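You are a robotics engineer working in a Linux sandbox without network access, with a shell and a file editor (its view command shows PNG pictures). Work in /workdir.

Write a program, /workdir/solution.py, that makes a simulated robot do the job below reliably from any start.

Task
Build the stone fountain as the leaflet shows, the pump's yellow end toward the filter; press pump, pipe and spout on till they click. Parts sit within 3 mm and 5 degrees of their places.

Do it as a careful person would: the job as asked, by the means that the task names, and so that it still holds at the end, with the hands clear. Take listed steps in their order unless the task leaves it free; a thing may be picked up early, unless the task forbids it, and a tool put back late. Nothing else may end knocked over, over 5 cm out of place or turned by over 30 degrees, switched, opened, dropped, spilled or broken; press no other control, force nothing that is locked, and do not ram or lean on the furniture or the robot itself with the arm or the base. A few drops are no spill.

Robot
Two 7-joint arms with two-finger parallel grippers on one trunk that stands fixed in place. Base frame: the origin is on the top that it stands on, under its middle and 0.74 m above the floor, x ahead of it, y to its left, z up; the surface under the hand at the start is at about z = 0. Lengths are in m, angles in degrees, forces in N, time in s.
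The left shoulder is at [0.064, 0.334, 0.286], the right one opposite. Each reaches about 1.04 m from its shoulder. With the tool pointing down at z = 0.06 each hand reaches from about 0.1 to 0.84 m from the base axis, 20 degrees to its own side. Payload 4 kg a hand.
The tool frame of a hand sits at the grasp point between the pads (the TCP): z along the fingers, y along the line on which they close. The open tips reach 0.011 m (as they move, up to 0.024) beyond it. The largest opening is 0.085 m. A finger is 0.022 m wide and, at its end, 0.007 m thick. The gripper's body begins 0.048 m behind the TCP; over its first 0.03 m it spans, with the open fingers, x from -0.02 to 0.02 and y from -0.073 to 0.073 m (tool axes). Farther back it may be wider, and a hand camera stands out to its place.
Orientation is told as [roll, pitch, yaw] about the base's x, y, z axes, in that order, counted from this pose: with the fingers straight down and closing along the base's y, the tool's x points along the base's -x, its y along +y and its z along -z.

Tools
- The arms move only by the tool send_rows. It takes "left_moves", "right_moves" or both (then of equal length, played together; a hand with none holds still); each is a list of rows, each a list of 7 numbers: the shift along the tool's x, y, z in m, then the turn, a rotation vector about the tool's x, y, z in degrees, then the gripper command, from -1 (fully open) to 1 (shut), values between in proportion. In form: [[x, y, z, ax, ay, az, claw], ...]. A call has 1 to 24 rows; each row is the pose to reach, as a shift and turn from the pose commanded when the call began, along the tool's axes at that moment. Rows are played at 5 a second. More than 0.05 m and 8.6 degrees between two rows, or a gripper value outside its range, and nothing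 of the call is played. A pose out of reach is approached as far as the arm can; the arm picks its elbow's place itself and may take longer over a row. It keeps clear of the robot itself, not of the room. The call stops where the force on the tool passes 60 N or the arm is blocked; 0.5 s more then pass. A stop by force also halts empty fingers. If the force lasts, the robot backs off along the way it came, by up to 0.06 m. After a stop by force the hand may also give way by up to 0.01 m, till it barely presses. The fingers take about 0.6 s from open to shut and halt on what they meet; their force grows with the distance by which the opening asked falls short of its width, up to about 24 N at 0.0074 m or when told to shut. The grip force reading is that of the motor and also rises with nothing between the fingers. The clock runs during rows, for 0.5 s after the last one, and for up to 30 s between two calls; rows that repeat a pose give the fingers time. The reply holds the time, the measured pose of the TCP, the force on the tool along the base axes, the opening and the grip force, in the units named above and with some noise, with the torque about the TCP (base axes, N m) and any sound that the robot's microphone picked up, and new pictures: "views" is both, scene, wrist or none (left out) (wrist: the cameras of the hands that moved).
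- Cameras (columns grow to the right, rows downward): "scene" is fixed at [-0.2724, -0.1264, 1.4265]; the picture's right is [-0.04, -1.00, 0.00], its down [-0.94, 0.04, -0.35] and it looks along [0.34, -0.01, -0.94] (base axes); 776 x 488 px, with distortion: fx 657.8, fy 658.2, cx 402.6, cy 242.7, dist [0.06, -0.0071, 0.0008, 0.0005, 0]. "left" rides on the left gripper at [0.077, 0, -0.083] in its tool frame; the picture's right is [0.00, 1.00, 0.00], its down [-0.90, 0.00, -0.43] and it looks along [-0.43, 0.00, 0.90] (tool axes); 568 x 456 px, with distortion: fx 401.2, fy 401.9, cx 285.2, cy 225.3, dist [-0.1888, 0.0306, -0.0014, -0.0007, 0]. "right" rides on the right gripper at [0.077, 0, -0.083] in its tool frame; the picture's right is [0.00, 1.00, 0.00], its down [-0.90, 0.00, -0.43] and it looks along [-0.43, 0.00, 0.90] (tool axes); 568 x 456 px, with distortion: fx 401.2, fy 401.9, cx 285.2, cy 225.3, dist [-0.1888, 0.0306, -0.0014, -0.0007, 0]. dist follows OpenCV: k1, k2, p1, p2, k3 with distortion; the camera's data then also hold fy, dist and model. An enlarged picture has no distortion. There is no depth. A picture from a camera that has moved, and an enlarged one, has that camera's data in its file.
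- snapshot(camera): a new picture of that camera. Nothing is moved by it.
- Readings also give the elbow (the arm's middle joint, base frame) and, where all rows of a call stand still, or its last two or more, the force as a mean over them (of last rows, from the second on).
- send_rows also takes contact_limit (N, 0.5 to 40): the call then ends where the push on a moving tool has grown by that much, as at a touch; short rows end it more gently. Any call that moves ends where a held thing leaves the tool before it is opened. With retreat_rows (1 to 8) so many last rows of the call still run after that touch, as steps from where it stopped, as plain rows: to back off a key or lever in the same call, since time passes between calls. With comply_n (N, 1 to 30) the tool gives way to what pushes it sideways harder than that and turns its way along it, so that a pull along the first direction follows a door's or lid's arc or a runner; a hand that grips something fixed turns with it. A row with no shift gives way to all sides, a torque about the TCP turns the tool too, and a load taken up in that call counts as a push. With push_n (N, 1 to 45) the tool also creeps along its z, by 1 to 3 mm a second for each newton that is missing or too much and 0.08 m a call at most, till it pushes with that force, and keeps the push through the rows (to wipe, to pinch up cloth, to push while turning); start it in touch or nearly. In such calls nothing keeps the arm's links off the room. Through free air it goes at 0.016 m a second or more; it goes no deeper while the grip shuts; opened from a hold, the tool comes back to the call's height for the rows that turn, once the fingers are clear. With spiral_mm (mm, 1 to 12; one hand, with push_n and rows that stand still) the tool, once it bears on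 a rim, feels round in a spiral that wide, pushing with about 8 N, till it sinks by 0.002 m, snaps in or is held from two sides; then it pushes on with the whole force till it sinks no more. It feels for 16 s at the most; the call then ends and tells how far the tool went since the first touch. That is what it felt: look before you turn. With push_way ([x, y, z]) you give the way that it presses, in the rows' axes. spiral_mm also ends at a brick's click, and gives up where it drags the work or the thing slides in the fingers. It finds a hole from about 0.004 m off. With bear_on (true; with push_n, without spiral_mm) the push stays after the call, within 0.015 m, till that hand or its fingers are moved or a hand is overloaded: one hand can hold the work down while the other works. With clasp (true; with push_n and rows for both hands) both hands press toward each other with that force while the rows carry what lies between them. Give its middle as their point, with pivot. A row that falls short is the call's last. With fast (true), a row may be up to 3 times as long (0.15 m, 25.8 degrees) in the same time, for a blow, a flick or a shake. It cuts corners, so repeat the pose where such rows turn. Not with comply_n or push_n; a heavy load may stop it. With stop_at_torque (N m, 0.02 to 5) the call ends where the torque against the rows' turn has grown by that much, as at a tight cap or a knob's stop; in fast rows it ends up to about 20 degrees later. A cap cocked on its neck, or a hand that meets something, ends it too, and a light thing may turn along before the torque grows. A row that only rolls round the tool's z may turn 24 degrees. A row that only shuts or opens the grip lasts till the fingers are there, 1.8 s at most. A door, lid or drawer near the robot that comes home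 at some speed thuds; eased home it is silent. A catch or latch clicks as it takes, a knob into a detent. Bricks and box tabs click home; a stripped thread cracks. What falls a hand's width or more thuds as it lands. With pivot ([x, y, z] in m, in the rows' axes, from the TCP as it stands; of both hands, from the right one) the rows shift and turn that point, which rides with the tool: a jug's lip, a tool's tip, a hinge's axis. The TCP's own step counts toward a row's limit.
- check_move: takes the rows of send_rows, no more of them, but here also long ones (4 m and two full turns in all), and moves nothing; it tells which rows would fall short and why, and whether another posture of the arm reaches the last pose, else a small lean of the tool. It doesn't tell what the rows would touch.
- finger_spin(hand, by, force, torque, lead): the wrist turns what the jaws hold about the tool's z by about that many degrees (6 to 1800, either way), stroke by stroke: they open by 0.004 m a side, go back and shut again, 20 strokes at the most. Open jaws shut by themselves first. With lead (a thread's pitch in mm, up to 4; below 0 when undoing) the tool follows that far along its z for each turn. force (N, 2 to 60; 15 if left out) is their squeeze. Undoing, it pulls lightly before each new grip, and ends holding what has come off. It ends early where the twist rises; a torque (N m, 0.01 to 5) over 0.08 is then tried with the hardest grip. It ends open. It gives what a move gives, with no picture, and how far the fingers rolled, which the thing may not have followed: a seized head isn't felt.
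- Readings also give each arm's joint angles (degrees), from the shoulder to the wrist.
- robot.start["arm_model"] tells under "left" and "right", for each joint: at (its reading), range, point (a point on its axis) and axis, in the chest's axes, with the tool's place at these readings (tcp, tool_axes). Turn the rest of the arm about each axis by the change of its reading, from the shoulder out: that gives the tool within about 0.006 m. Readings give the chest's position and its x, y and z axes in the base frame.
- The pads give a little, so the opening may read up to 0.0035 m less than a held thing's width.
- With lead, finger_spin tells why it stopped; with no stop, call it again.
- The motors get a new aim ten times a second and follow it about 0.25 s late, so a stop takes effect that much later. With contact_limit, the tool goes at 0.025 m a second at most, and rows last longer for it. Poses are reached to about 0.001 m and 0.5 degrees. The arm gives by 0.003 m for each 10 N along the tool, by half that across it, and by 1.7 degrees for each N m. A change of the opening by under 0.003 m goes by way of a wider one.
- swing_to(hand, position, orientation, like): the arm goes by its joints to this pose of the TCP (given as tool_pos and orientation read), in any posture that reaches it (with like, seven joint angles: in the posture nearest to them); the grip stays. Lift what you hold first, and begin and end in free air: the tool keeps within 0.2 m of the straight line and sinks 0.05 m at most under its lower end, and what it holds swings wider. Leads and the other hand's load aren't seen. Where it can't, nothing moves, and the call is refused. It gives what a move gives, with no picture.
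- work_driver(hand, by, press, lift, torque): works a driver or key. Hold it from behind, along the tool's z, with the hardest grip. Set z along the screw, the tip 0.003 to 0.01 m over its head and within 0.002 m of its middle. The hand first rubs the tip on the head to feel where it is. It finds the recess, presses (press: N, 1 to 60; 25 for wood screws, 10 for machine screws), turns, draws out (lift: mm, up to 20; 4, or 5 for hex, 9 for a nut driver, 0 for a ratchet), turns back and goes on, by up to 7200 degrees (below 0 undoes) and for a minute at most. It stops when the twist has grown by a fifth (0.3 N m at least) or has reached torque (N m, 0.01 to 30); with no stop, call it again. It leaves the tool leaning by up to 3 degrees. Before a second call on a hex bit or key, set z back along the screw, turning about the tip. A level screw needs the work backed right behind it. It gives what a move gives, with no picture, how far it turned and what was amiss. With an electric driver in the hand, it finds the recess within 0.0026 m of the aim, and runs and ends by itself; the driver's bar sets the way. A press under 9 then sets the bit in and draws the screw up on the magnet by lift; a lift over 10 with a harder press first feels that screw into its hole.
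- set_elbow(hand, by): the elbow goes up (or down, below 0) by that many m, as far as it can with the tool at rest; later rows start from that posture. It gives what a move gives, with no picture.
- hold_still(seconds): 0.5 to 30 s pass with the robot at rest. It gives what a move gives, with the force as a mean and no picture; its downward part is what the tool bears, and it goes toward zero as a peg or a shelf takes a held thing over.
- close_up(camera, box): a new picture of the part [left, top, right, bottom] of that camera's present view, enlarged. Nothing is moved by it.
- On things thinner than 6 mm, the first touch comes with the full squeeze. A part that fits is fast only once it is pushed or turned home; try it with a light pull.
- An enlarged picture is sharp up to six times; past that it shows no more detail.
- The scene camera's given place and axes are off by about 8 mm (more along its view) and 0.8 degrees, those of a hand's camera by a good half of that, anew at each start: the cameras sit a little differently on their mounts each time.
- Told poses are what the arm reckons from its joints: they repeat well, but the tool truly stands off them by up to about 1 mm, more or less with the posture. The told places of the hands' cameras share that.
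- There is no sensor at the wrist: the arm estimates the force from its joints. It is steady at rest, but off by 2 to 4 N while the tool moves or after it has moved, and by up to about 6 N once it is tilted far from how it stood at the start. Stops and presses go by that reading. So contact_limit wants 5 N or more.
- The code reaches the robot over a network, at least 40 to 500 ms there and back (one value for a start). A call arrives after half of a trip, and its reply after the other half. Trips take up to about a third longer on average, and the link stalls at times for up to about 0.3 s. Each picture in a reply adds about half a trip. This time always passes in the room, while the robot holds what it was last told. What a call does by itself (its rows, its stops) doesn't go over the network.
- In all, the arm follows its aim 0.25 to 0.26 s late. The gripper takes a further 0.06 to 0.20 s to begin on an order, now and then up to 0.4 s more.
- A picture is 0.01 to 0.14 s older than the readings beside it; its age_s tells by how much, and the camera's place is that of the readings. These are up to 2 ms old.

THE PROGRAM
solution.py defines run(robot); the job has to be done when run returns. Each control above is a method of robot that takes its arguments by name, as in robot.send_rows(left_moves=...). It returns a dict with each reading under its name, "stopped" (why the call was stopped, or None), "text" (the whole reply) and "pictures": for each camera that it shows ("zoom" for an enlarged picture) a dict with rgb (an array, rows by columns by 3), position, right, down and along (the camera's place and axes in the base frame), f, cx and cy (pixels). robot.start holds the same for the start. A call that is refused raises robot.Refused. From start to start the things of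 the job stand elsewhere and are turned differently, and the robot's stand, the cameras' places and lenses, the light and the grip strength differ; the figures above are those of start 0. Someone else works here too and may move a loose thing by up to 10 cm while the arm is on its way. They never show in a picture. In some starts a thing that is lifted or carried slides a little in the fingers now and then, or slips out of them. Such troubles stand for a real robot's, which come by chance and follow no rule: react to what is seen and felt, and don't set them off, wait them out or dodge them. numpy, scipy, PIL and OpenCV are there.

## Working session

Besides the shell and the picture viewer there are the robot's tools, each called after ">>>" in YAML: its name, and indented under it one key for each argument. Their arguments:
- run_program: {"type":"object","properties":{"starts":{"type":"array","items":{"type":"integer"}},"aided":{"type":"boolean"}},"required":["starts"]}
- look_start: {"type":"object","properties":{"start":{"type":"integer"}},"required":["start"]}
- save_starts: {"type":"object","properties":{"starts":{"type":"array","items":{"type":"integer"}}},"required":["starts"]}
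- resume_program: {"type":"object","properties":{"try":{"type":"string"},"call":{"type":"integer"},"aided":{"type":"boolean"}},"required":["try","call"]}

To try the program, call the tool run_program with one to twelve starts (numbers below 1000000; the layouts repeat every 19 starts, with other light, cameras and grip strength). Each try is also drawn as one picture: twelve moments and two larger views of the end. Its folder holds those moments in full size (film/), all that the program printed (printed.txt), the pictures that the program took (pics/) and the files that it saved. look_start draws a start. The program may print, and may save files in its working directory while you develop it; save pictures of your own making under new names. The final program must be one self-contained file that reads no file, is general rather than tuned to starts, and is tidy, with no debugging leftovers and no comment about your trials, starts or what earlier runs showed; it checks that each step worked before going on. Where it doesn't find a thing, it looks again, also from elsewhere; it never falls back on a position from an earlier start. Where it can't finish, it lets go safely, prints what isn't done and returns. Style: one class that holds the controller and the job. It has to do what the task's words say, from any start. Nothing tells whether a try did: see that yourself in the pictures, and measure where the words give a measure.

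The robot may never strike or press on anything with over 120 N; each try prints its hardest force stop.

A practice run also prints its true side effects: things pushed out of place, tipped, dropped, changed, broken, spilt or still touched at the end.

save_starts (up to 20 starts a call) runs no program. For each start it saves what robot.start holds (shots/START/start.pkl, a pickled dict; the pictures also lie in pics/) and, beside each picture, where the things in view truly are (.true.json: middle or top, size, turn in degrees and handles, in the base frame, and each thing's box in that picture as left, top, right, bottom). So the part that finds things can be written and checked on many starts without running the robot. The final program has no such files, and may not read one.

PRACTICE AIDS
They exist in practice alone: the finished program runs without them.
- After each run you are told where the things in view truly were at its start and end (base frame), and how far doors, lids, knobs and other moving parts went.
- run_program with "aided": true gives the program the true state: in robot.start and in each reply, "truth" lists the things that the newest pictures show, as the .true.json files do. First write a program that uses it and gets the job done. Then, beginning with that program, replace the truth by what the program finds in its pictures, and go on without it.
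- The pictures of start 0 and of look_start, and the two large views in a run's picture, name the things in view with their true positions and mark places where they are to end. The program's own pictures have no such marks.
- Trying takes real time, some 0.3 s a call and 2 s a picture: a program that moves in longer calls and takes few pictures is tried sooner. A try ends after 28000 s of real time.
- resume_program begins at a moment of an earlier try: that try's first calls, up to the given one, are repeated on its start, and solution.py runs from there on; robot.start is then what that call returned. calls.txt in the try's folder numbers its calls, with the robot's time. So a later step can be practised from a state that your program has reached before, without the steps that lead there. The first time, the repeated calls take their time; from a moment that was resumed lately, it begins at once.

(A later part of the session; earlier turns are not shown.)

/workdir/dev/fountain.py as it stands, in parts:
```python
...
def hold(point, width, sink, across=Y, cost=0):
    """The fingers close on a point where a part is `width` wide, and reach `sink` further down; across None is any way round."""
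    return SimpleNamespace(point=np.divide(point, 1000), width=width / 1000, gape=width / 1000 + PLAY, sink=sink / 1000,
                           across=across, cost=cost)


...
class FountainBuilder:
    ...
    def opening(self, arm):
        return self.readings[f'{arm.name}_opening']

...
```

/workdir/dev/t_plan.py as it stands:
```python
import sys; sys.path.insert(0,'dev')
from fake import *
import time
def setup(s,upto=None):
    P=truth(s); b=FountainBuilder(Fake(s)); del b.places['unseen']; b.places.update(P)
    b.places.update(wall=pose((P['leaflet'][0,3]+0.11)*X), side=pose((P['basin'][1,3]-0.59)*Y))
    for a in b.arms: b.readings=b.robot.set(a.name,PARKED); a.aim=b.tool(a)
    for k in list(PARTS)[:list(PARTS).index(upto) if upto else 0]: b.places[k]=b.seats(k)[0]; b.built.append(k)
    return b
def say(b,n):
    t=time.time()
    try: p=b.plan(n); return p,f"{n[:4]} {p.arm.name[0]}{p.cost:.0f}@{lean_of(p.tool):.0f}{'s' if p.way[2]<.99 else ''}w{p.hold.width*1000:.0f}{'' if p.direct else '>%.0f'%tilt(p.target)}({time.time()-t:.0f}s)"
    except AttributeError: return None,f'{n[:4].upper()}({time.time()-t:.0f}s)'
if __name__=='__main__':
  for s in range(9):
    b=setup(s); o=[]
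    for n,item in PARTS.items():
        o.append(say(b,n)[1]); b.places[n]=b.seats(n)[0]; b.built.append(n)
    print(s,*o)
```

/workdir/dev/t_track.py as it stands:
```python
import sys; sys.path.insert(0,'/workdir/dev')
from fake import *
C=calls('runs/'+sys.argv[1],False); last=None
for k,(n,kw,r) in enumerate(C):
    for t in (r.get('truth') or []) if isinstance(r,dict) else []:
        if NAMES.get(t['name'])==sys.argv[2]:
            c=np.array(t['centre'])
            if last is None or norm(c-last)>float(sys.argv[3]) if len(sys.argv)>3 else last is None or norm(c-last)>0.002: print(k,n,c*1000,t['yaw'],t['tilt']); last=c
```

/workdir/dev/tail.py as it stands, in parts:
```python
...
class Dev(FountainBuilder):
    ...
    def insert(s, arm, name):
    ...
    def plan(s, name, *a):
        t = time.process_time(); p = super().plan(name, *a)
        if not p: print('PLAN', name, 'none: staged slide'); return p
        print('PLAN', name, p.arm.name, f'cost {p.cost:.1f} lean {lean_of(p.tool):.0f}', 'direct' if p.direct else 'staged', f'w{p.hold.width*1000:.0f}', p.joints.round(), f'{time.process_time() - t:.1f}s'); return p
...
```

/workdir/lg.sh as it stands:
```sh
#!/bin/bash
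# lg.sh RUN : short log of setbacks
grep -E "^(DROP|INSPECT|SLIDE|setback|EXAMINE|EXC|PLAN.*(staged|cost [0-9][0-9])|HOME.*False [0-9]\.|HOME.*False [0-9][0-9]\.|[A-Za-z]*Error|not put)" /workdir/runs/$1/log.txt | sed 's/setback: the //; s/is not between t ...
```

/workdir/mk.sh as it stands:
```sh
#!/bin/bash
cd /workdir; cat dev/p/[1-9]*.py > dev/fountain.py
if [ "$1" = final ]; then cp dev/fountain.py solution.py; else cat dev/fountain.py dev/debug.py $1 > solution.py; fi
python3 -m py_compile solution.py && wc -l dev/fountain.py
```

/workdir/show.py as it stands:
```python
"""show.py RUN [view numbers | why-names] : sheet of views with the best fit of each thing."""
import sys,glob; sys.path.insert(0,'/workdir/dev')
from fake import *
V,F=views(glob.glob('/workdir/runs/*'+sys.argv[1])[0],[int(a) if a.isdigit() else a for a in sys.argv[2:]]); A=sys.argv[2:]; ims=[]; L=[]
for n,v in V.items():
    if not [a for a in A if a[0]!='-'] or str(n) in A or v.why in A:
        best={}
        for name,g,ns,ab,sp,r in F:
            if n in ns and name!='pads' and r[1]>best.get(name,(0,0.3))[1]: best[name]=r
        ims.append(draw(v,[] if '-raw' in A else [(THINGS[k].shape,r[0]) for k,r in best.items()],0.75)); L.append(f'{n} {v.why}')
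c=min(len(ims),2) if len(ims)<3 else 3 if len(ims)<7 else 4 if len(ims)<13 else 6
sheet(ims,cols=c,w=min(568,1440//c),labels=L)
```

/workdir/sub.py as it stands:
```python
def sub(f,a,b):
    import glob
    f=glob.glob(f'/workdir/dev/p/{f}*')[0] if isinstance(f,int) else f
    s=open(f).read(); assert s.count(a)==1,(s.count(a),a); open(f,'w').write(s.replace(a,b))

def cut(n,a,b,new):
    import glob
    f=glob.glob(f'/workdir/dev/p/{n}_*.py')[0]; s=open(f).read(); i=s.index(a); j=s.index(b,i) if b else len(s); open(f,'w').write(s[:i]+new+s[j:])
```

```bash
cd /workdir; ./lg.sh 037_start44 40; echo; ./lg.sh 037_start45 40
```

```text
INSPECT 107 [('fil', 0.89, 0.3), ('fil', 0.89, 0.3)]
cover fell
EXAMINE 134 cover [0.56 0.28 0.01] 0.84 err [ 0.34 -1.18 -1.97] yaw -0.5 tilt 0.3/0 foot 0.0
INSPECT 141 [('fil', 0.87, 0.2), ('fil', 0.87, 0.1)]
black stone has gone from its place
EXAMINE 186 black stone [ 0.41 -0.44  0.01] 0.71 err [-0.71 -0.52 -1.36] yaw 0.2 tilt 0.3/0 foot 0.0
SLIDE/REMOVAL red stone left cost 4.3 lean 29 sink 0.008
PLAN red stone left cost 15.3 lean -41 staged w52 [ 18.  41.   0. 111. -11.  68.  -8.] 1.3s
red stone is not where the hand went
PLAN red stone right cost 36.9 lean 64 staged w52 [-110.  -75.  128.   85.  -78. -110.   31.] 2.8s
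right arm has no clear way
PLAN red stone right cost 38.4 lean 64 staged w52 [  73.   75.  -52.   82.  -79. -111.   31.] 2.8s
right arm has no clear way
PLAN red stone right cost 45.6 lean 64 staged w52 [-110.  -75.  128.   85.  -78. -110.   31.] 2.7s
right arm has no clear way
PLAN red stone right cost 48.3 lean 64 staged w52 [  73.   75.  -52.   82.  -79. -111.   31.] 2.7s
right arm has no clear way
PLAN red stone right cost 54.3 lean 64 staged w52 [-110.  -75.  128.   85.  -78. -110.   31.] 2.6s
right arm has no clear way
PLAN red stone right cost 57.0 lean 64 staged w52 [  73.   75.  -52.   82.  -79. -111.   31.] 2.6s
right arm has no clear way
PLAN red stone right cost 65.0 lean 64 staged w52 [-110.  -75.  128.   85.  -78. -110.   31.] 2.6s
right arm has no clear way
PLAN red stone right cost 64.2 lean 64 staged w52 [  73.   75.  -52.   82.  -79. -111.   31.] 2.2s
right arm has no clear way
PLAN red stone right cost 75.1 lean 64 staged w52 [-110.  -75.  128.   85.  -78. -110.   31.] 2.9s
right arm has no clear way
PLAN red stone right cost 74.7 lean 64 staged w52 [  73.   75.  -52.   82.  -79. -111.   31.] 2.6s
right arm has no clear way
PLAN red stone right cost 81.9 lean 64 staged w52 [-110.  -75.  128.   85.  -78. -110.   31.] 2.5s
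right arm has no clear way
PLAN red stone right cost 82.6 lean 64 staged w52 [  73.   75.  -52.   82.  -79. -111.   31.] 3.1s
right arm has no clear way
PLAN red stone left cost 18.8 lean -41 staged w52 [ -5.  42. -40. 134. 101.  62.  22.] 1.5s
red stone fell
EXAMINE 293 red stone [0.44 0.38 0.01] 0.85 err [ 0.53  0.04 -0.79] yaw -1.4 tilt 0.3/0 foot 0.0
SLIDE/REMOVAL white stone right cost 3.3 lean 22 sink 0.007
PLAN white stone right cost 32.8 lean 22 staged w40 [  -9.   32.    0.  114.   31.   45. -130.] 15.4s
white stone is not where the hand went
PLAN white stone right cost 28.0 lean 8 staged w40 [ 12.  34.  45. 115. -24.  41. -69.] 11.0s

INSPECT 107 [('fil', 0.86, 0.2), ('fil', 0.87, 0.5)]
black stone fell
EXAMINE 162 black stone [ 0.36 -0.34  0.01] 0.73 err [-0.04  0.48 -1.34] yaw 0.1 tilt 0.3/0 foot 0.0
SLIDE/REMOVAL red stone left cost 5.9 lean -20 sink 0.008
PLAN red stone left cost 18.3 lean -41 staged w52 [-58.  57. -66. 135. -53. -18. -60.] 0.7s
red stone is not where the hand went
PLAN red stone left cost 18.9 lean -41 staged w52 [-154.  -54. -111.  134.  -98.   87.  -29.] 0.8s
EXAMINE 255 red stone [0.23 0.31 0.01] 0.89 err [ 1.07  0.39 -0.35] yaw 0.5 tilt 179.8/180 foot 0.0
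PLAN red stone left cost 17.5 lean -41 staged w52 [-67.  42. -39. 134.  -3.  44. -41.] 0.7s
EXAMINE 289 red stone [0.3  0.36 0.01] 0.89 err [ 0.38  0.11 -0.71] yaw 0.4 tilt 0.1/0 foot 0.0
left arm was stopped on its way
red stone fell
EXAMINE 311 red stone [0.31 0.36 0.01] 0.90 err [ 1.19  1.05 -0.26] yaw -0.4 tilt 0.1/0 foot 0.0
SLIDE/REMOVAL white stone left cost 4.1 lean 15 sink 0.007
PLAN white stone right cost 24.2 lean 64 staged w40 [-36.  65. -28.  88.  -3.  90. 150.] 0.6s
white stone cannot be put there as it is held
PLAN white stone right cost 19.7 lean 64 staged w40 [ 35.  72. -26.  63. -34.  77. 126.] 1.3s
white stone is not where the hand went
PLAN white stone left cost 21.0 lean 64 staged w40 [  8.  62. -28.  99.   9.  88. 155.] 1.4s
white stone fell
EXAMINE 434 white stone [0.21 0.22 0.01] 0.80 err [-0.64 -0.38 -0.18] yaw 1.0 tilt 0.0/0 foot 0.0
INSPECT 473 [('bla', 0.51, 0.0), ('bla', 0.51, 0.0), ('red', 0.73, 0.5), ('red', 0.73, 0.5), ('gre', 0.82, 0.0), ('gre', 0.82, 0.0
```

```bash
cd /workdir; grep -B14 -A3 -m1 "no clear way" runs/037_start44/log.txt | cut -c1-170; echo; tac runs/037_start44/log.txt | grep -B8 -A3 -m1 "no clear way" | tac | cut -c1-170; echo; grep -B10 -A6 -m1 "stopped on its way" runs/037_start45/log.txt | cut -c1-230
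```

```text
LOAD 233 red stone [0.67 0.67 0.67 0.66 0.67] change [0.02 0.05 0.16] [ 0.24  0.18 -0.27] err [ 0.04 -0.   -0.08] yaw -0.4 tilt 0.2/1 foot 0.032
  [234] t402 send_ l [257.3 204.5  38.9] F[0.1, 0.1, -1.5] o52.8/27 {'contact_limit': 8}   
  [235] t404 send_ l [257.2 204.7  25.6] F[1.0, 1.0, 1.4] o52.8/27 {'contact_limit': 8}   
  [236] t405 send_ l [257.6 204.6  25.4] F[1.2, 0.8, 3.0] o66.1/0    
  [237] t407 send_ l [257.6 204.8  65.7] F[0.2, 2.2, 2.7] o66.1/0    
  [238] t408 send_ l [257.7 204.8  95.6] F[0.1, 2.9, 3.0] o85.1/0    
PLAN red stone left cost 15.3 lean -41 staged w52 [ 18.  41.   0. 111. -11.  68.  -8.] 1.3s
  [240] t418 swing l [258.7 206.   93.9] F[0.4, 2.1, 2.2] o85.1/0  dq 1 q [ 19  41   1 111 -11  68  -7]  
SURVEY 241 lost [] new [] moved [] red stone [0.66 0.77] err [0.09 0.76 0.68] yaw -179.2 tilt 178.7/0 foot 0.0
setback: the red stone is not where the hand went
  [242] t420 send_ l [259.2 205.7 150.7] F[0.3, 0.5, 1.9] o85.1/0    
HOME red stone False 342.5mm 179.1deg err [0.09 0.76 0.68] yaw -179.2 tilt 178.7/0 foot 0.0
PLAN red stone right cost 36.9 lean 64 staged w52 [-110.  -75.  128.   85.  -78. -110.   31.] 2.8s
  [243] t426 swing l [304.4 368.6 469.7] F[0.0, 1.7, 2.9] o85.1/0  dq 2 q [-26 -25   1 100 -14  84  49]  
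setback: the right arm has no clear way
HOME red stone False 342.5mm 179.1deg err [0.09 0.76 0.68] yaw -179.2 tilt 178.7/0 foot 0.0
PLAN red stone right cost 38.4 lean 64 staged w52 [  73.   75.  -52.   82.  -79. -111.   31.] 2.8s
setback: the right arm has no clear way

  [255] t478 send_ r [248.7 206.5  20.8] F[-0.4, 1.7, -0.2] o52.8/32    
  [256] t480 send_ r [248.6 206.7  50.5] F[1.3, 1.3, -3.1] o52.8/32 {'contact_limit': 13}   
LOAD 257 red stone [0.66 0.66 0.67 0.66 0.67] change [-0.07 -0.69  1.03] [-0.89  0.63 -0.72] err [-0.77  0.35  0.65] yaw -179.2 tilt 177.9/0 foot 0.03
setback: the right arm has no clear way
  [258] t493 swing r [308.2 215.1  59.4] F[-0.4, 3.3, -1.6] o52.8/31  dq 2 q [ 77  65 -25  97 -79 -81  26]  
  [259] t495 swing r [386.3 258.8 101.5] F[-0.2, 0.9, -2.3] o52.8/31  dq 1 q [ 71  55 -12 103 -60 -58  26]  
  [260] t497 swing r [482.6 335.8 177.5] F[-0.6, 3.1, -3.0] o52.8/31  dq 0 q [ 69  50   6  89 -47 -25  28]  
  [261] t499 swing r [483.4 340.4  52.5] F[1.2, 2.0, -1.0] o52.8/32  dq 0 q [ 66  64   0  86 -37 -36  19]  
LOAD 262 red stone [0.69 0.69 0.69 0.69 0.69] change [-0.04 -0.04  0.05] [-0.25 -0.04 -0.03] err [-1.04 -0.15  0.45] yaw -178.9 tilt 179.5/2 foot 0.03
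  [263] t501 send_ r [483.6 340.1  34.3] F[-0.2, 2.3, -0.7] o52.8/31 {'contact_limit': 8}   
  [264] t502 send_ r [483.2 340.2  21.6] F[-1.1, 2.1, 1.8] o52.8/31 {'contact_limit': 8}   
  [265] t504 send_ r [483.4 340.   20.5] F[-0.6, 1.2, 3.2] o66.1/0    

  [290] t508 swing l [303.9 359.9  93.9] F[-0.7, -0.4, 0.3] o85.2/0  dq 0 q [  32   47   35  109   -6   70 -146]  
SURVEY 291 lost [] new [] moved [] red stone [0.87 0.64] err [ 0.17  0.16 -0.21] yaw 0.2 tilt 0.1/0 foot 0.0
  [292] t511 send_ l [303.9 360.   53.2] F[-0.9, 1.2, 1.2] o66.0/0 {'contact_limit': 10}   
SURVEY 293 lost [] new [] moved [] red stone [0.86] err [ 0.11 -0.04 -0.21] yaw 0.2 tilt 0.1/0 foot 0.0
  [294] t513 send_ l [303.3 359.7  23.6] F[-1.0, 0.0, 1.0] o66.0/0 {'contact_limit': 10}   
SURVEY 295 lost [] new [] moved [] red stone [0.84] err [-0.03 -0.23 -0.21] yaw 0.1 tilt 0.1/0 foot 0.0
  [296] t515 send_ l [303.3 359.6  23.8] F[-0.4, 0.2, 1.9] o52.4/41    
  [297] t518 send_ l [303.5 359.7  53.7] F[-1.3, -0.9, -1.8] o52.4/42 {'contact_limit': 13}   
LOAD 298 red stone [0.75 0.75 0.76] change [ 0.15 -0.65 -1.12] [ 1.18 -0.15 -0.51] err [ 0.46  0.6  -0.24] yaw -0.4 tilt 1.2/0 foot 0.029
  [299] t522 swing l [290.8 350.6 210.2] F[-0.2, 0.4, -1.3] o46.4/2  dq 0 q [  39   33   43  107    0   85 -147] stopped (left hand): the held thing left the tool; the commanded pose is now the measured one 
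setback: the left arm was stopped on its way
  [300] t524 swing l [391.  363.2  55.7] F[-0.4, -0.1, 0.3] o44.0/0  dq 1 q [  33   55   32   97    0   68 -142]  
setback: the red stone is not between the fingers
  [301] t526 send_ l [391. 363.  56.] F[-1.2, 0.6, 1.4] o58.0/0    
  [302] t528 send_ l [391.4 362.5 151. ] F[-1.1, -0.3, -1.1] o58.0/0    
  [303] t529 send_ l [390.9 362.8 150.5] F[-2.4, 0.6, 0.2] o85.2/0    
SURVEY 304 lost [] new [] moved []
```

```bash
cd /workdir; grep -h -A1 "left the tool" runs/0{2,3}*/log.txt | grep -v "^--" | sed -E 's/.*(swing|send_) .* (o[0-9.]+\/[0-9]+).*left the tool.*/\1 \2/' | paste - - | cut -c1-90 | awk '{k=$0; sub(/o[0-9.]+\/[0-9]+/,"",k); c[k]++; ex[k]=ex[k]" "$2} END{for(k in c) print c[k],k,substr(ex[k],1,70)}' | sort -k2
```

```text
1 send_ 	  [47] t108 send_ r [ 298.4 -365.4   94.2] F[-0.2, 1.7, -0.5] o4.1/0      o3.5/0
1 send_ 	setback: the filter is not between the fingers  o31.6/0
1 send_ 	setback: the green stone is not between the fingers  o38.8/0
5 send_ 	setback: the pipe is not between the fingers  o8.0/0 o7.6/0 o8.0/0 o8.2/0 o8.2/0
2 send_ 	setback: the pump is not between the fingers  o32.5/0 o32.4/0
1 send_ 	setback: the spout is not between the fingers  o25.6/0
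1 send_ 	setback: the white stone is not between the fingers  o32.4/0
1 swing 	setback: the cover is not between the fingers  o23.6/0
2 swing 	setback: the filter is not between the fingers  o32.4/0 o31.6/0
4 swing 	setback: the green stone is not between the fingers  o38.4/0 o38.9/0 o38.9/0 o38.2/0
1 swing 	setback: the left arm was stopped on its way  o46.4/2
5 swing 	setback: the pipe is not between the fingers  o8.2/0 o8.0/0 o8.2/0 o8.4/0 o4.1/0
1 swing 	setback: the pump is not between the fingers  o41.8/0
4 swing 	setback: the red stone is not between the fingers  o44.0/0 o44.0/0 o44.0/0 o44.1/0
5 swing 	setback: the spout is not between the fingers  o24.8/0 o24.8/0 o24.8/0 o25.2/0 o25.2/0
1 swing 	setback: the white stone is not between the fingers  o31.5/0
```

```bash
cd /workdir; python3 - <<'E'
import sys; sys.path.insert(0,'/workdir')
from sub import sub, cut
sub(6,'''        """Raises if the fingers have closed further than the part that they should hold allows."""
        if arm.load and self.opening(arm) < max(arm.width + 0.0012, arm.hold.width / 2):
''','''        """Raises if the load was felt to go, or if the fingers have closed further than it allows."""
        gone = 'left the tool' in str(self.readings['stopped'])
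        if arm.load and (gone or self.opening(arm) < max(arm.width + 0.0012, arm.hold.width / 2)):
''')
sub(8,'''                if onward:
                    leg.cost += onward.cost
                    plans.append(leg)
                    if onward.cost < 12 * stops:
                        return leg
''','''                if onward:
                    leg.cost += onward.cost
                    plans.append(leg)
                    if onward.cost < 12 * stops:
                        break
            if any(plan.cost < 14 * (stops + 1) for plan in plans):
                break
''')
E
./mk.sh dev/tail.py; cat dev/t_fall.py; (timeout 500 python3 dev/t_fall.py 5 "red stone" "white stone" pump pipe spout filter 2>&1 | cut -c1-150)
```

```text
1770 dev/fountain.py
import sys; sys.path.insert(0,'/workdir/dev')
from t_plan import *
def fallen(b,n,zone,rnd,att=None):
    item=PARTS[n]; B=b.places['basin'][:3,3]
    for _ in range(5000):
        A=turn(Z,rnd.uniform(0,360))@item.attitudes[rnd.integers(n=='pipe',len(item.attitudes)) if att is None else att]; f=pose(axes=A)@pose(-item.middle)
        d=turn(Z,rnd.uniform(0,360))@X
        p,floor={'in':(B+d*rnd.uniform(0.03,0.08),0.056 if 'cover' in b.built else 0.014),'by':(B+d*rnd.uniform(0.11,0.16),0),'table':(B+d*rnd.uniform(0.16,0.4),0)}[zone]
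        f=pose(p)@f; f[2,3]+=floor-apply(f,item.hull)[:,2].min(); pts=apply(f,np.vstack([item.points,item.inside]))+0.001*Z
        if p[0]>0.03 and all(norm(pts[:,:2]-a.points[0,:2],axis=1).min()>0.05 for a in b.arms) and all(clearance(THINGS[o].shape,apply(inv(F),pts),0).min()>0 for o,F in b.places.items() if o!=n): return f
if __name__=='__main__':
  for n in sys.argv[2:]:
    n=next(k for k in PARTS if k.startswith(n))
    for zone in ('in','by','table'):
        o=[]
        for s in range(int(sys.argv[1])):
            b=setup(s%9,n); f=fallen(b,n,zone,np.random.default_rng(s))
            if f is None: continue
            b.places[n]=f; b.fallen.add(n); o.append(f'{tilt(f):.0f}:'+say(b,n)[1][4:].strip())
        print(n,zone,*o,flush=True)
red stone in 180:(0s) 180:(0s) 180:(0s) 0:(0s) 0:(0s)
red stone by 0:(0s) 180:(0s) 0:(0s) 180:(0s) 0:(0s)
red stone table 0:r6@36w52(0s) 180:(0s) 180:l16@-41w52>65(1s) 0:r6@29w52(0s) 180:l16@-41w52>65(1s)
white stone in 0:l8@8w40(0s) 180:(0s) 180:r23@22w40>180(6s) 0:(0s) 0:l15@22sw52(0s)
white stone by 0:r12@36w52(0s) 180:(0s) 0:l7@22w40(0s) 0:l10@8w40(0s) 180:r29@8w40>180(7s)
white stone table 0:r7@36w40(0s) 180:l39@22w52>180(15s) 0:l13@22w52(0s) 0:r6@22w40(1s) 180:l17@64w40>65(2s)
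pump in 90:(0s) 180:r23@-27w36>90(2s) 90:l14@-27w46>0(1s) 90:(0s) 180:r25@-27w36>90(3s)
pump by 90:(0s) 90:r39@-41w41>90(24s) 0:l7@15w36(0s) 0:r15@29sw36(0s) 180:r23@8w36>180(5s)
pump table 90:r28@-41w41>90(3s) 90:l27@22w41>90(4s) 0:r7@22w46(0s) 90:r14@-34w46>0(2s) 90:l10@-27w36>0(2s)
pipe in 90:(2s) 90:r21@15w12>90(6s) 90:r18@-6w12>90(9s) 90:l22@36w12(12s) 90:r24@-27w12>90(9s)
pipe by 90:(2s) 90:(5s) 90:l23@43w12>90(18s) 90:(3s) 90:r14@15w12>90(9s)
pipe table 90:r12@43w12(3s) 90:r16@-6w12>90(8s) 90:r19@-13w12>90(6s) 90:r17@29w12(1s) 90:r16@8w12>90(12s)
spout in 72:r16@29w29(0s) 180:l20@64w17>72(3s) 72:(1s) 0:l2@22w29(4s) 72:(1s)
spout by 72:l16@1w29>72(4s) 180:l23@64sw17>72(2s) 0:r2@15w29(4s) 72:l14@-13w29>72(3s) 180:r25@8w17>180(6s)
spout table 72:r8@-41w29(2s) 180:l19@64w17>72(2s) 0:r2@15w29(3s) 0:r2@15w29(2s) 72:l7@-41w29(2s)
filter in 90:l26@15w32>90(8s) 90:l29@-13w36>90(1s) 90:l21@-20w20>0(1s) 90:l16@-27w20>0(3s) 90:l13@-27w20>0(3s)
filter by 90:(1s) 90:r28@29w32>90(5s) 0:r4@15w36(1s) 90:(1s) 90:r26@8w36>90(2s)
filter table 90:r13@-27w20>0(2s) 90:l28@29w32>90(6s) 0:r9@15w20>0(3s) 0:r4@8w36(1s) 90:r14@-27w20>0(3s)
```

>>> run_program:
  starts: [57,58,59,60,61,62,46,63]
  aided: true

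```text
start 57: the program ran to its end; ended at 584 s after 343 calls; force stops 0; side effects: none; picture: runs/038_start57/film.png
truly, at the start (base frame, m): fountain basin middle [0.26, -0.185, 0.032], turned -91.0 degrees; filter block middle [0.104, -0.087, 0.016], turned 53.0 degrees; basin cover middle [0.293, 0.24, 0.01], turned -62.0 degrees; large black stone middle [0.246, -0.602, 0.012], turned 10.0 degrees; red stone middle [0.226, -0.359, 0.011], turned 25.0 degrees; green stone middle [0.02, -0.46, 0.01], turned -84.0 degrees; small white stone middle [0.344, -0.408, 0.009], turned -116.0 degrees; cordless pump middle [0.127, -0.014, 0.021], turned -163.0 degrees; copper pipe middle [0.268, -0.008, 0.071], turned 109.0 degrees; copper spout middle [0.356, -0.016, 0.012], turned 2.0 degrees; leaflet middle [0.498, -0.189, 0.133], turned -91.0 degrees; peg stand middle [0.268, -0.008, 0.015], turned 109.0 degrees
truly, at the end (base frame, m): fountain basin middle [0.26, -0.184, 0.032], turned -91.0 degrees; basin cover middle [0.26, -0.184, 0.062], turned -31.0 degrees; large black stone middle [0.26, -0.185, 0.083], turned -91.0 degrees; red stone middle [0.26, -0.184, 0.105], turned -65.0 degrees; green stone middle [0.259, -0.186, 0.125], turned -111.0 degrees; small white stone middle [0.26, -0.185, 0.144], turned -81.0 degrees; copper pipe middle [0.26, -0.184, 0.105], turned 120.0 degrees; copper spout middle [0.26, -0.184, 0.167], turned -36.0 degrees
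built; 9; cpu 78; the fountain is built

start 58: the program ran to its end; ended at 613 s after 305 calls; force stops 0; side effects: none; picture: runs/038_start58/film.png
truly, at the start (base frame, m): fountain basin middle [0.386, -0.081, 0.032], turned -93.0 degrees; filter block middle [0.256, 0.203, 0.016], turned -91.0 degrees; basin cover middle [0.53, 0.273, 0.01], turned 81.0 degrees; large black stone middle [0.476, -0.465, 0.012], turned -77.0 degrees; red stone middle [0.085, -0.207, 0.011], turned -111.0 degrees; green stone middle [0.253, -0.308, 0.01], turned 113.0 degrees; small white stone middle [0.219, -0.424, 0.009], turned 44.0 degrees; cordless pump middle [0.141, 0.235, 0.021], turned 8.0 degrees; copper pipe middle [0.363, 0.121, 0.071], turned 62.0 degrees; copper spout middle [0.356, -0.363, 0.012], turned -139.0 degrees; peg stand middle [0.363, 0.121, 0.015], turned 62.0 degrees; leaflet middle [0.626, -0.128, 0.133], turned -88.0 degrees
truly, at the end (base frame, m): fountain basin middle [0.386, -0.081, 0.032], turned -93.0 degrees; basin cover middle [0.387, -0.08, 0.062], turned 86.0 degrees; large black stone middle [0.387, -0.081, 0.083], turned -94.0 degrees; red stone middle [0.387, -0.081, 0.105], turned -68.0 degrees; green stone middle [0.386, -0.082, 0.125], turned -113.0 degrees; small white stone middle [0.386, -0.082, 0.144], turned -83.0 degrees; copper pipe middle [0.386, -0.081, 0.105], turned 43.0 degrees; copper spout middle [0.386, -0.081, 0.167], turned -129.0 degrees
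built; 9; cpu 72; the fountain is built

start 59: the program ran to its end; ended at 631 s after 330 calls; force stops 0; side effects: none; picture: runs/038_start59/film.png
truly, at the start (base frame, m): fountain basin middle [0.375, 0.03, 0.032], turned -89.0 degrees; filter block middle [0.131, 0.274, 0.016], turned 137.0 degrees; basin cover middle [0.407, 0.385, 0.01], turned -164.0 degrees; large black stone middle [0.383, -0.212, 0.012], turned -18.0 degrees; red stone middle [0.158, -0.023, 0.011], turned -11.0 degrees; green stone middle [0.432, -0.354, 0.01], turned 9.0 degrees; small white stone middle [0.064, -0.204, 0.009], turned -8.0 degrees; cordless pump middle [0.505, 0.215, 0.021], turned -133.0 degrees; copper pipe middle [0.366, 0.195, 0.071], turned 89.0 degrees; copper spout middle [0.474, -0.189, 0.012], turned -3.0 degrees; leaflet middle [0.627, -0.058, 0.133], turned -91.0 degrees; peg stand middle [0.366, 0.195, 0.015], turned 89.0 degrees
truly, at the end (base frame, m): fountain basin middle [0.375, 0.03, 0.032], turned -89.0 degrees; basin cover middle [0.375, 0.03, 0.062], turned -149.0 degrees; large black stone middle [0.375, 0.03, 0.083], turned -89.0 degrees; red stone middle [0.375, 0.03, 0.105], turned -64.0 degrees; green stone middle [0.374, 0.029, 0.125], turned -108.0 degrees; small white stone middle [0.375, 0.03, 0.144], turned -79.0 degrees; cordless pump middle [0.375, 0.03, 0.035], turned -89.0 degrees; copper pipe middle [0.375, 0.03, 0.105], turned 85.0 degrees; copper spout middle [0.375, 0.03, 0.167], turned 9.0 degrees
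built; 9; cpu 79; the fountain is built

start 60: the program ran to its end; ended at 560 s after 296 calls; force stops 0; side effects: none; picture: runs/038_start60/film.png
truly, at the start (base frame, m): fountain basin middle [0.347, -0.19, 0.032], turned -90.0 degrees; filter block middle [0.165, -0.124, 0.016], turned 6.0 degrees; basin cover middle [0.262, 0.192, 0.01], turned -108.0 degrees; large black stone middle [0.422, -0.532, 0.012], turned -51.0 degrees; red stone middle [0.295, -0.389, 0.011], turned -4.0 degrees; small white stone middle [0.18, -0.252, 0.009], turned -126.0 degrees; cordless pump middle [0.523, 0.082, 0.021], turned 30.0 degrees; copper pipe middle [0.325, -0.007, 0.071], turned 96.0 degrees; copper spout middle [0.447, -0.034, 0.012], turned 98.0 degrees; leaflet middle [0.621, -0.24, 0.133], turned -90.0 degrees; peg stand middle [0.325, -0.007, 0.015], turned 96.0 degrees
truly, at the end (base frame, m): fountain basin middle [0.347, -0.19, 0.032], turned -90.0 degrees; basin cover middle [0.347, -0.191, 0.062], turned -30.0 degrees; large black stone middle [0.348, -0.189, 0.083], turned -90.0 degrees; red stone middle [0.348, -0.19, 0.105], turned -64.0 degrees; green stone middle [0.346, -0.191, 0.125], turned -110.0 degrees; small white stone middle [0.347, -0.191, 0.144], turned -80.0 degrees; cordless pump middle [0.347, -0.19, 0.035], turned -90.0 degrees; copper pipe middle [0.347, -0.19, 0.105], turned 94.0 degrees; copper spout middle [0.347, -0.19, 0.167], turned 94.0 degrees
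built; 9; cpu 70; the fountain is built

start 61: the program ran to its end; ended at 543 s after 307 calls; force stops 0; side effects: none; picture: runs/038_start61/film.png
truly, at the start (base frame, m): fountain basin middle [0.367, -0.086, 0.032], turned -101.0 degrees; filter block middle [0.115, 0.179, 0.016], turned -107.0 degrees; basin cover middle [0.453, 0.337, 0.01], turned 171.0 degrees; large black stone middle [0.422, -0.357, 0.012], turned 92.0 degrees; red stone middle [0.172, -0.224, 0.011], turned 167.0 degrees; green stone middle [0.302, -0.374, 0.01], turned 85.0 degrees; small white stone middle [0.273, -0.273, 0.009], turned 74.0 degrees; cordless pump middle [0.287, 0.261, 0.021], turned -141.0 degrees; copper pipe middle [0.265, 0.096, 0.071], turned 93.0 degrees; copper spout middle [0.483, -0.254, 0.012], turned -38.0 degrees; leaflet middle [0.63, -0.191, 0.133], turned -91.0 degrees; peg stand middle [0.265, 0.096, 0.015], turned 93.0 degrees
truly, at the end (base frame, m): fountain basin middle [0.367, -0.086, 0.032], turned -101.0 degrees; basin cover middle [0.367, -0.086, 0.062], turned 79.0 degrees; large black stone middle [0.368, -0.086, 0.083], turned -101.0 degrees; red stone middle [0.369, -0.086, 0.105], turned -75.0 degrees; green stone middle [0.367, -0.087, 0.125], turned -120.0 degrees; small white stone middle [0.367, -0.087, 0.144], turned -91.0 degrees; cordless pump middle [0.367, -0.086, 0.035], turned -101.0 degrees; copper pipe middle [0.367, -0.086, 0.105], turned 87.0 degrees; copper spout middle [0.367, -0.086, 0.167], turned -16.0 degrees
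built; 9; cpu 74; the fountain is built

start 62: the program ran to its end; ended at 733 s after 329 calls; force stops 0; side effects: none; picture: runs/038_start62/film.png
truly, at the start (base frame, m): fountain basin middle [0.291, -0.032, 0.032], turned -94.0 degrees; filter block middle [0.057, 0.181, 0.016], turned 173.0 degrees; basin cover middle [0.433, 0.317, 0.01], turned 58.0 degrees; large black stone middle [0.413, -0.38, 0.012], turned 59.0 degrees; red stone middle [0.095, -0.212, 0.011], turned -144.0 degrees; green stone middle [0.305, -0.426, 0.01], turned 143.0 degrees; small white stone middle [0.429, -0.248, 0.009], turned -61.0 degrees; cordless pump middle [0.237, 0.181, 0.021], turned 103.0 degrees; copper pipe middle [0.328, 0.136, 0.071], turned 89.0 degrees; copper spout middle [0.296, -0.265, 0.012], turned -69.0 degrees; leaflet middle [0.583, -0.072, 0.133], turned -90.0 degrees; peg stand middle [0.328, 0.136, 0.015], turned 89.0 degrees
truly, at the end (base frame, m): fountain basin middle [0.291, -0.032, 0.032], turned -94.0 degrees; basin cover middle [0.29, -0.032, 0.062], turned 26.0 degrees; large black stone middle [0.291, -0.031, 0.083], turned -95.0 degrees; red stone middle [0.292, -0.031, 0.105], turned -69.0 degrees; green stone middle [0.291, -0.032, 0.125], turned -114.0 degrees; small white stone middle [0.29, -0.032, 0.144], turned -85.0 degrees; copper pipe middle [0.291, -0.032, 0.105], turned 81.0 degrees; copper spout middle [0.291, -0.032, 0.167], turned -74.0 degrees
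built; 9; cpu 90; filter has gone from its place; filter has gone from its place; the fountain is built

start 46: the program ran to its end; ended at 522 s after 304 calls; force stops 0; side effects: none; picture: runs/038_start46/film.png
truly, at the start (base frame, m): fountain basin middle [0.364, -0.086, 0.032], turned -86.0 degrees; filter block middle [0.193, -0.063, 0.016], turned -56.0 degrees; basin cover middle [0.409, 0.269, 0.01], turned 13.0 degrees; large black stone middle [0.334, -0.528, 0.012], turned -107.0 degrees; red stone middle [0.185, -0.292, 0.011], turned -44.0 degrees; green stone middle [0.302, -0.268, 0.01], turned -127.0 degrees; small white stone middle [0.444, -0.261, 0.009], turned -178.0 degrees; cordless pump middle [0.157, -0.173, 0.021], turned -5.0 degrees; copper pipe middle [0.351, 0.09, 0.071], turned 98.0 degrees; copper spout middle [0.292, -0.349, 0.012], turned 65.0 degrees; leaflet middle [0.63, -0.254, 0.133], turned -89.0 degrees; peg stand middle [0.351, 0.09, 0.015], turned 98.0 degrees
truly, at the end (base frame, m): fountain basin middle [0.364, -0.086, 0.032], turned -86.0 degrees; basin cover middle [0.365, -0.085, 0.062], turned 34.0 degrees; large black stone middle [0.364, -0.086, 0.083], turned -86.0 degrees; red stone middle [0.365, -0.085, 0.105], turned -60.0 degrees; green stone middle [0.364, -0.087, 0.125], turned -106.0 degrees; small white stone middle [0.364, -0.086, 0.144], turned -75.0 degrees; copper pipe middle [0.364, -0.086, 0.105], turned 55.0 degrees; copper spout middle [0.364, -0.086, 0.167], turned 58.0 degrees
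built; 9; cpu 73; the fountain is built

start 63: the program ran to its end; ended at 483 s after 285 calls; force stops 0; side effects: none; picture: runs/038_start63/film.png
truly, at the start (base frame, m): fountain basin middle [0.373, -0.106, 0.032], turned -102.0 degrees; filter block middle [0.199, 0.248, 0.016], turned 106.0 degrees; basin cover middle [0.562, 0.281, 0.01], turned -102.0 degrees; large black stone middle [0.405, -0.506, 0.012], turned -117.0 degrees; red stone middle [0.189, -0.328, 0.011], turned -121.0 degrees; green stone middle [0.294, -0.415, 0.01], turned -175.0 degrees; small white stone middle [0.457, -0.317, 0.009], turned -81.0 degrees; cordless pump middle [0.231, 0.186, 0.021], turned -107.0 degrees; copper pipe middle [0.393, 0.129, 0.071], turned 70.0 degrees; copper spout middle [0.165, -0.068, 0.012], turned -108.0 degrees; leaflet middle [0.621, -0.14, 0.133], turned -90.0 degrees; peg stand middle [0.393, 0.129, 0.015], turned 70.0 degrees
truly, at the end (base frame, m): fountain basin middle [0.373, -0.106, 0.032], turned -102.0 degrees; basin cover middle [0.373, -0.106, 0.062], turned -162.0 degrees; large black stone middle [0.373, -0.107, 0.083], turned -102.0 degrees; red stone middle [0.374, -0.106, 0.105], turned -76.0 degrees; green stone middle [0.372, -0.107, 0.125], turned -121.0 degrees; small white stone middle [0.372, -0.106, 0.144], turned -92.0 degrees; copper pipe middle [0.373, -0.106, 0.105], turned 21.0 degrees; copper spout middle [0.373, -0.106, 0.167], turned -66.0 degrees
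built; 9; cpu 69; the fountain is built
```

```bash
cd /workdir; grep -E "SURVEY|EXAMINE|setback|PLAN" runs/038_start62/log.txt | sed -n 6,36p | cut -c1-170
```

```text
SURVEY 14 lost [] new ['cover'] moved []
PLAN pump right cost 8.2 lean 8 direct w46 [ 67.  45.   0.  77.  -7.  63. 130.] 0.9s
SURVEY 18 lost [] new [] moved [] pump [0.85 0.85] err [ 0.24  0.21 -0.5 ] yaw -0.5 tilt 0.0/0 foot 0.0
SURVEY 20 lost [] new [] moved [] pump [0.86] err [ 0.48 -0.28 -0.5 ] yaw -0.6 tilt 0.0/0 foot 0.0
SURVEY 22 lost [] new [] moved [] pump [0.87] err [ 0.49 -0.13 -0.5 ] yaw -0.3 tilt 0.0/0 foot 0.0
PLAN filter right cost 3.5 lean 8 direct w36 [  73.   47.    0.   72.    4.   68. -153.] 1.3s
SURVEY 50 lost ['filter'] new [] moved [] filter [0.01 0.43] 
setback: the filter has gone from its place
SURVEY 52 lost [] new [] moved []
EXAMINE 59 filter [0.05 0.18 0.01] 0.84 err [ 0.37 -0.12 -0.41] yaw -0.2 tilt 0.2/0 foot 0.0
PLAN filter right cost 4.7 lean 22 direct w36 [ 56.  46. -35.  90.   3.  50.  88.] 0.5s
SURVEY 61 lost [] new [] moved [] filter [0.86] err [0.12 0.23 0.09] yaw -0.3 tilt 0.2/0 foot 0.0
SURVEY 63 lost ['filter'] new [] moved [] filter [0.] 
setback: the filter has gone from its place
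SURVEY 67 lost [] new [] moved []
EXAMINE 74 filter [0.06 0.11 0.01] 0.83 err [ 0.73  0.   -0.35] yaw 0.3 tilt 0.0/0 foot 0.0
PLAN filter right cost 6.3 lean 29 direct w36 [ 71.  37.   0. 103. -36.  53. 130.] 0.9s
SURVEY 76 lost [] new [] moved [] filter [0.87] err [ 0.88 -0.2   0.15] yaw 0.2 tilt 0.0/0 foot 0.0
SURVEY 78 lost [] new [] moved [] filter [0.89] err [ 0.82 -0.24  0.15] yaw 0.5 tilt 0.0/0 foot 0.0
SURVEY 80 lost [] new [] moved [] filter [0.88] err [ 0.84 -0.45  0.15] yaw 0.3 tilt 0.0/0 foot 0.0
PLAN pipe left cost 1.0 lean 8 direct w12 [ 28.  12.   0. 115. -10.  55. 108.] 14.6s
SURVEY 107 lost [] new [] moved [] pipe [0.73] err [0.39 0.36 0.5 ] yaw 5.0 tilt 0.0/0 foot 0.012
SURVEY 109 lost [] new [] moved [] pipe [0.72] err [-0.18  0.26  0.5 ] yaw 5.5 tilt 0.0/0 foot 0.012
SURVEY 111 lost [] new [] moved [] pipe [0.75] err [1.15 0.77 0.5 ] yaw 4.0 tilt 0.0/0 foot 0.012
PLAN cover left cost 2.9 lean 36 direct w32 [-22.  41.   0. 103. -31.  64. 149.] 3.2s
SURVEY 147 lost [] new [] moved [] cover [0.78 0.78 0.66 0.62 0.66 0.78] err [-0.03  0.55 -0.5 ] yaw 0.1 tilt 0.0/0 foot 0.0
SURVEY 149 lost [] new [] moved [] cover [0.78] err [ 0.45  0.82 -0.5 ] yaw -0.0 tilt 0.0/0 foot 0.0
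SURVEY 151 lost [] new [] moved [] cover [0.82] err [ 0.44  0.48 -0.5 ] yaw -0.1 tilt 0.0/0 foot 0.0
PLAN black stone left cost 7.0 lean 29 direct w57 [ 53.  74.  -0.  22. -28.  73.  72.] 0.2s
SURVEY 173 lost [] new [] moved [] black stone [0.76 0.55] err [ 0.24  0.74 -0.5 ] yaw 0.4 tilt 0.0/0 foot 0.0
SURVEY 175 lost [] new [] moved [] black stone [0.78] err [ 0.49  0.66 -0.5 ] yaw 0.5 tilt 0.0/0 foot 0.0
```

```bash
cd /workdir; grep -E "SURVEY" runs/038_start62/log.txt | sed -n 1,6p | cut -c1-170; python3 dev/t_track.py 038_start62 "filter" | head -5; grep -E "^  \[49\]" runs/038_start62/log.txt; python3 show.py 038_start62 50 14 12 10 7 5
```

```text
SURVEY 3 lost [] new ['spout', 'green stone', 'white stone', 'black stone', 'basin'] moved []
SURVEY 5 lost [] new ['stand', 'filter', 'pipe'] moved []
SURVEY 7 lost [] new ['red stone'] moved []
SURVEY 10 lost [] new ['pump'] moved []
SURVEY 12 lost [] new [] moved []
SURVEY 14 lost [] new ['cover'] moved []
0 start [ 57. 181.  16.] 173.0 0
62 send_rows [ 55. 111.  16.] 175.0 0
82 send_rows [ 56. 110.  46.] 175.0 0
84 swing_to [ 70. 129. 210.] 175.0 0
85 swing_to [151.  72. 195.] -149.0 0
  [49] t121 swing r [234.9 187.1 108.5] F[0.1, -1.0, 1.0] o85.2/0  dq 2 q [  74   47    2   72    2   67 -152]  
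```

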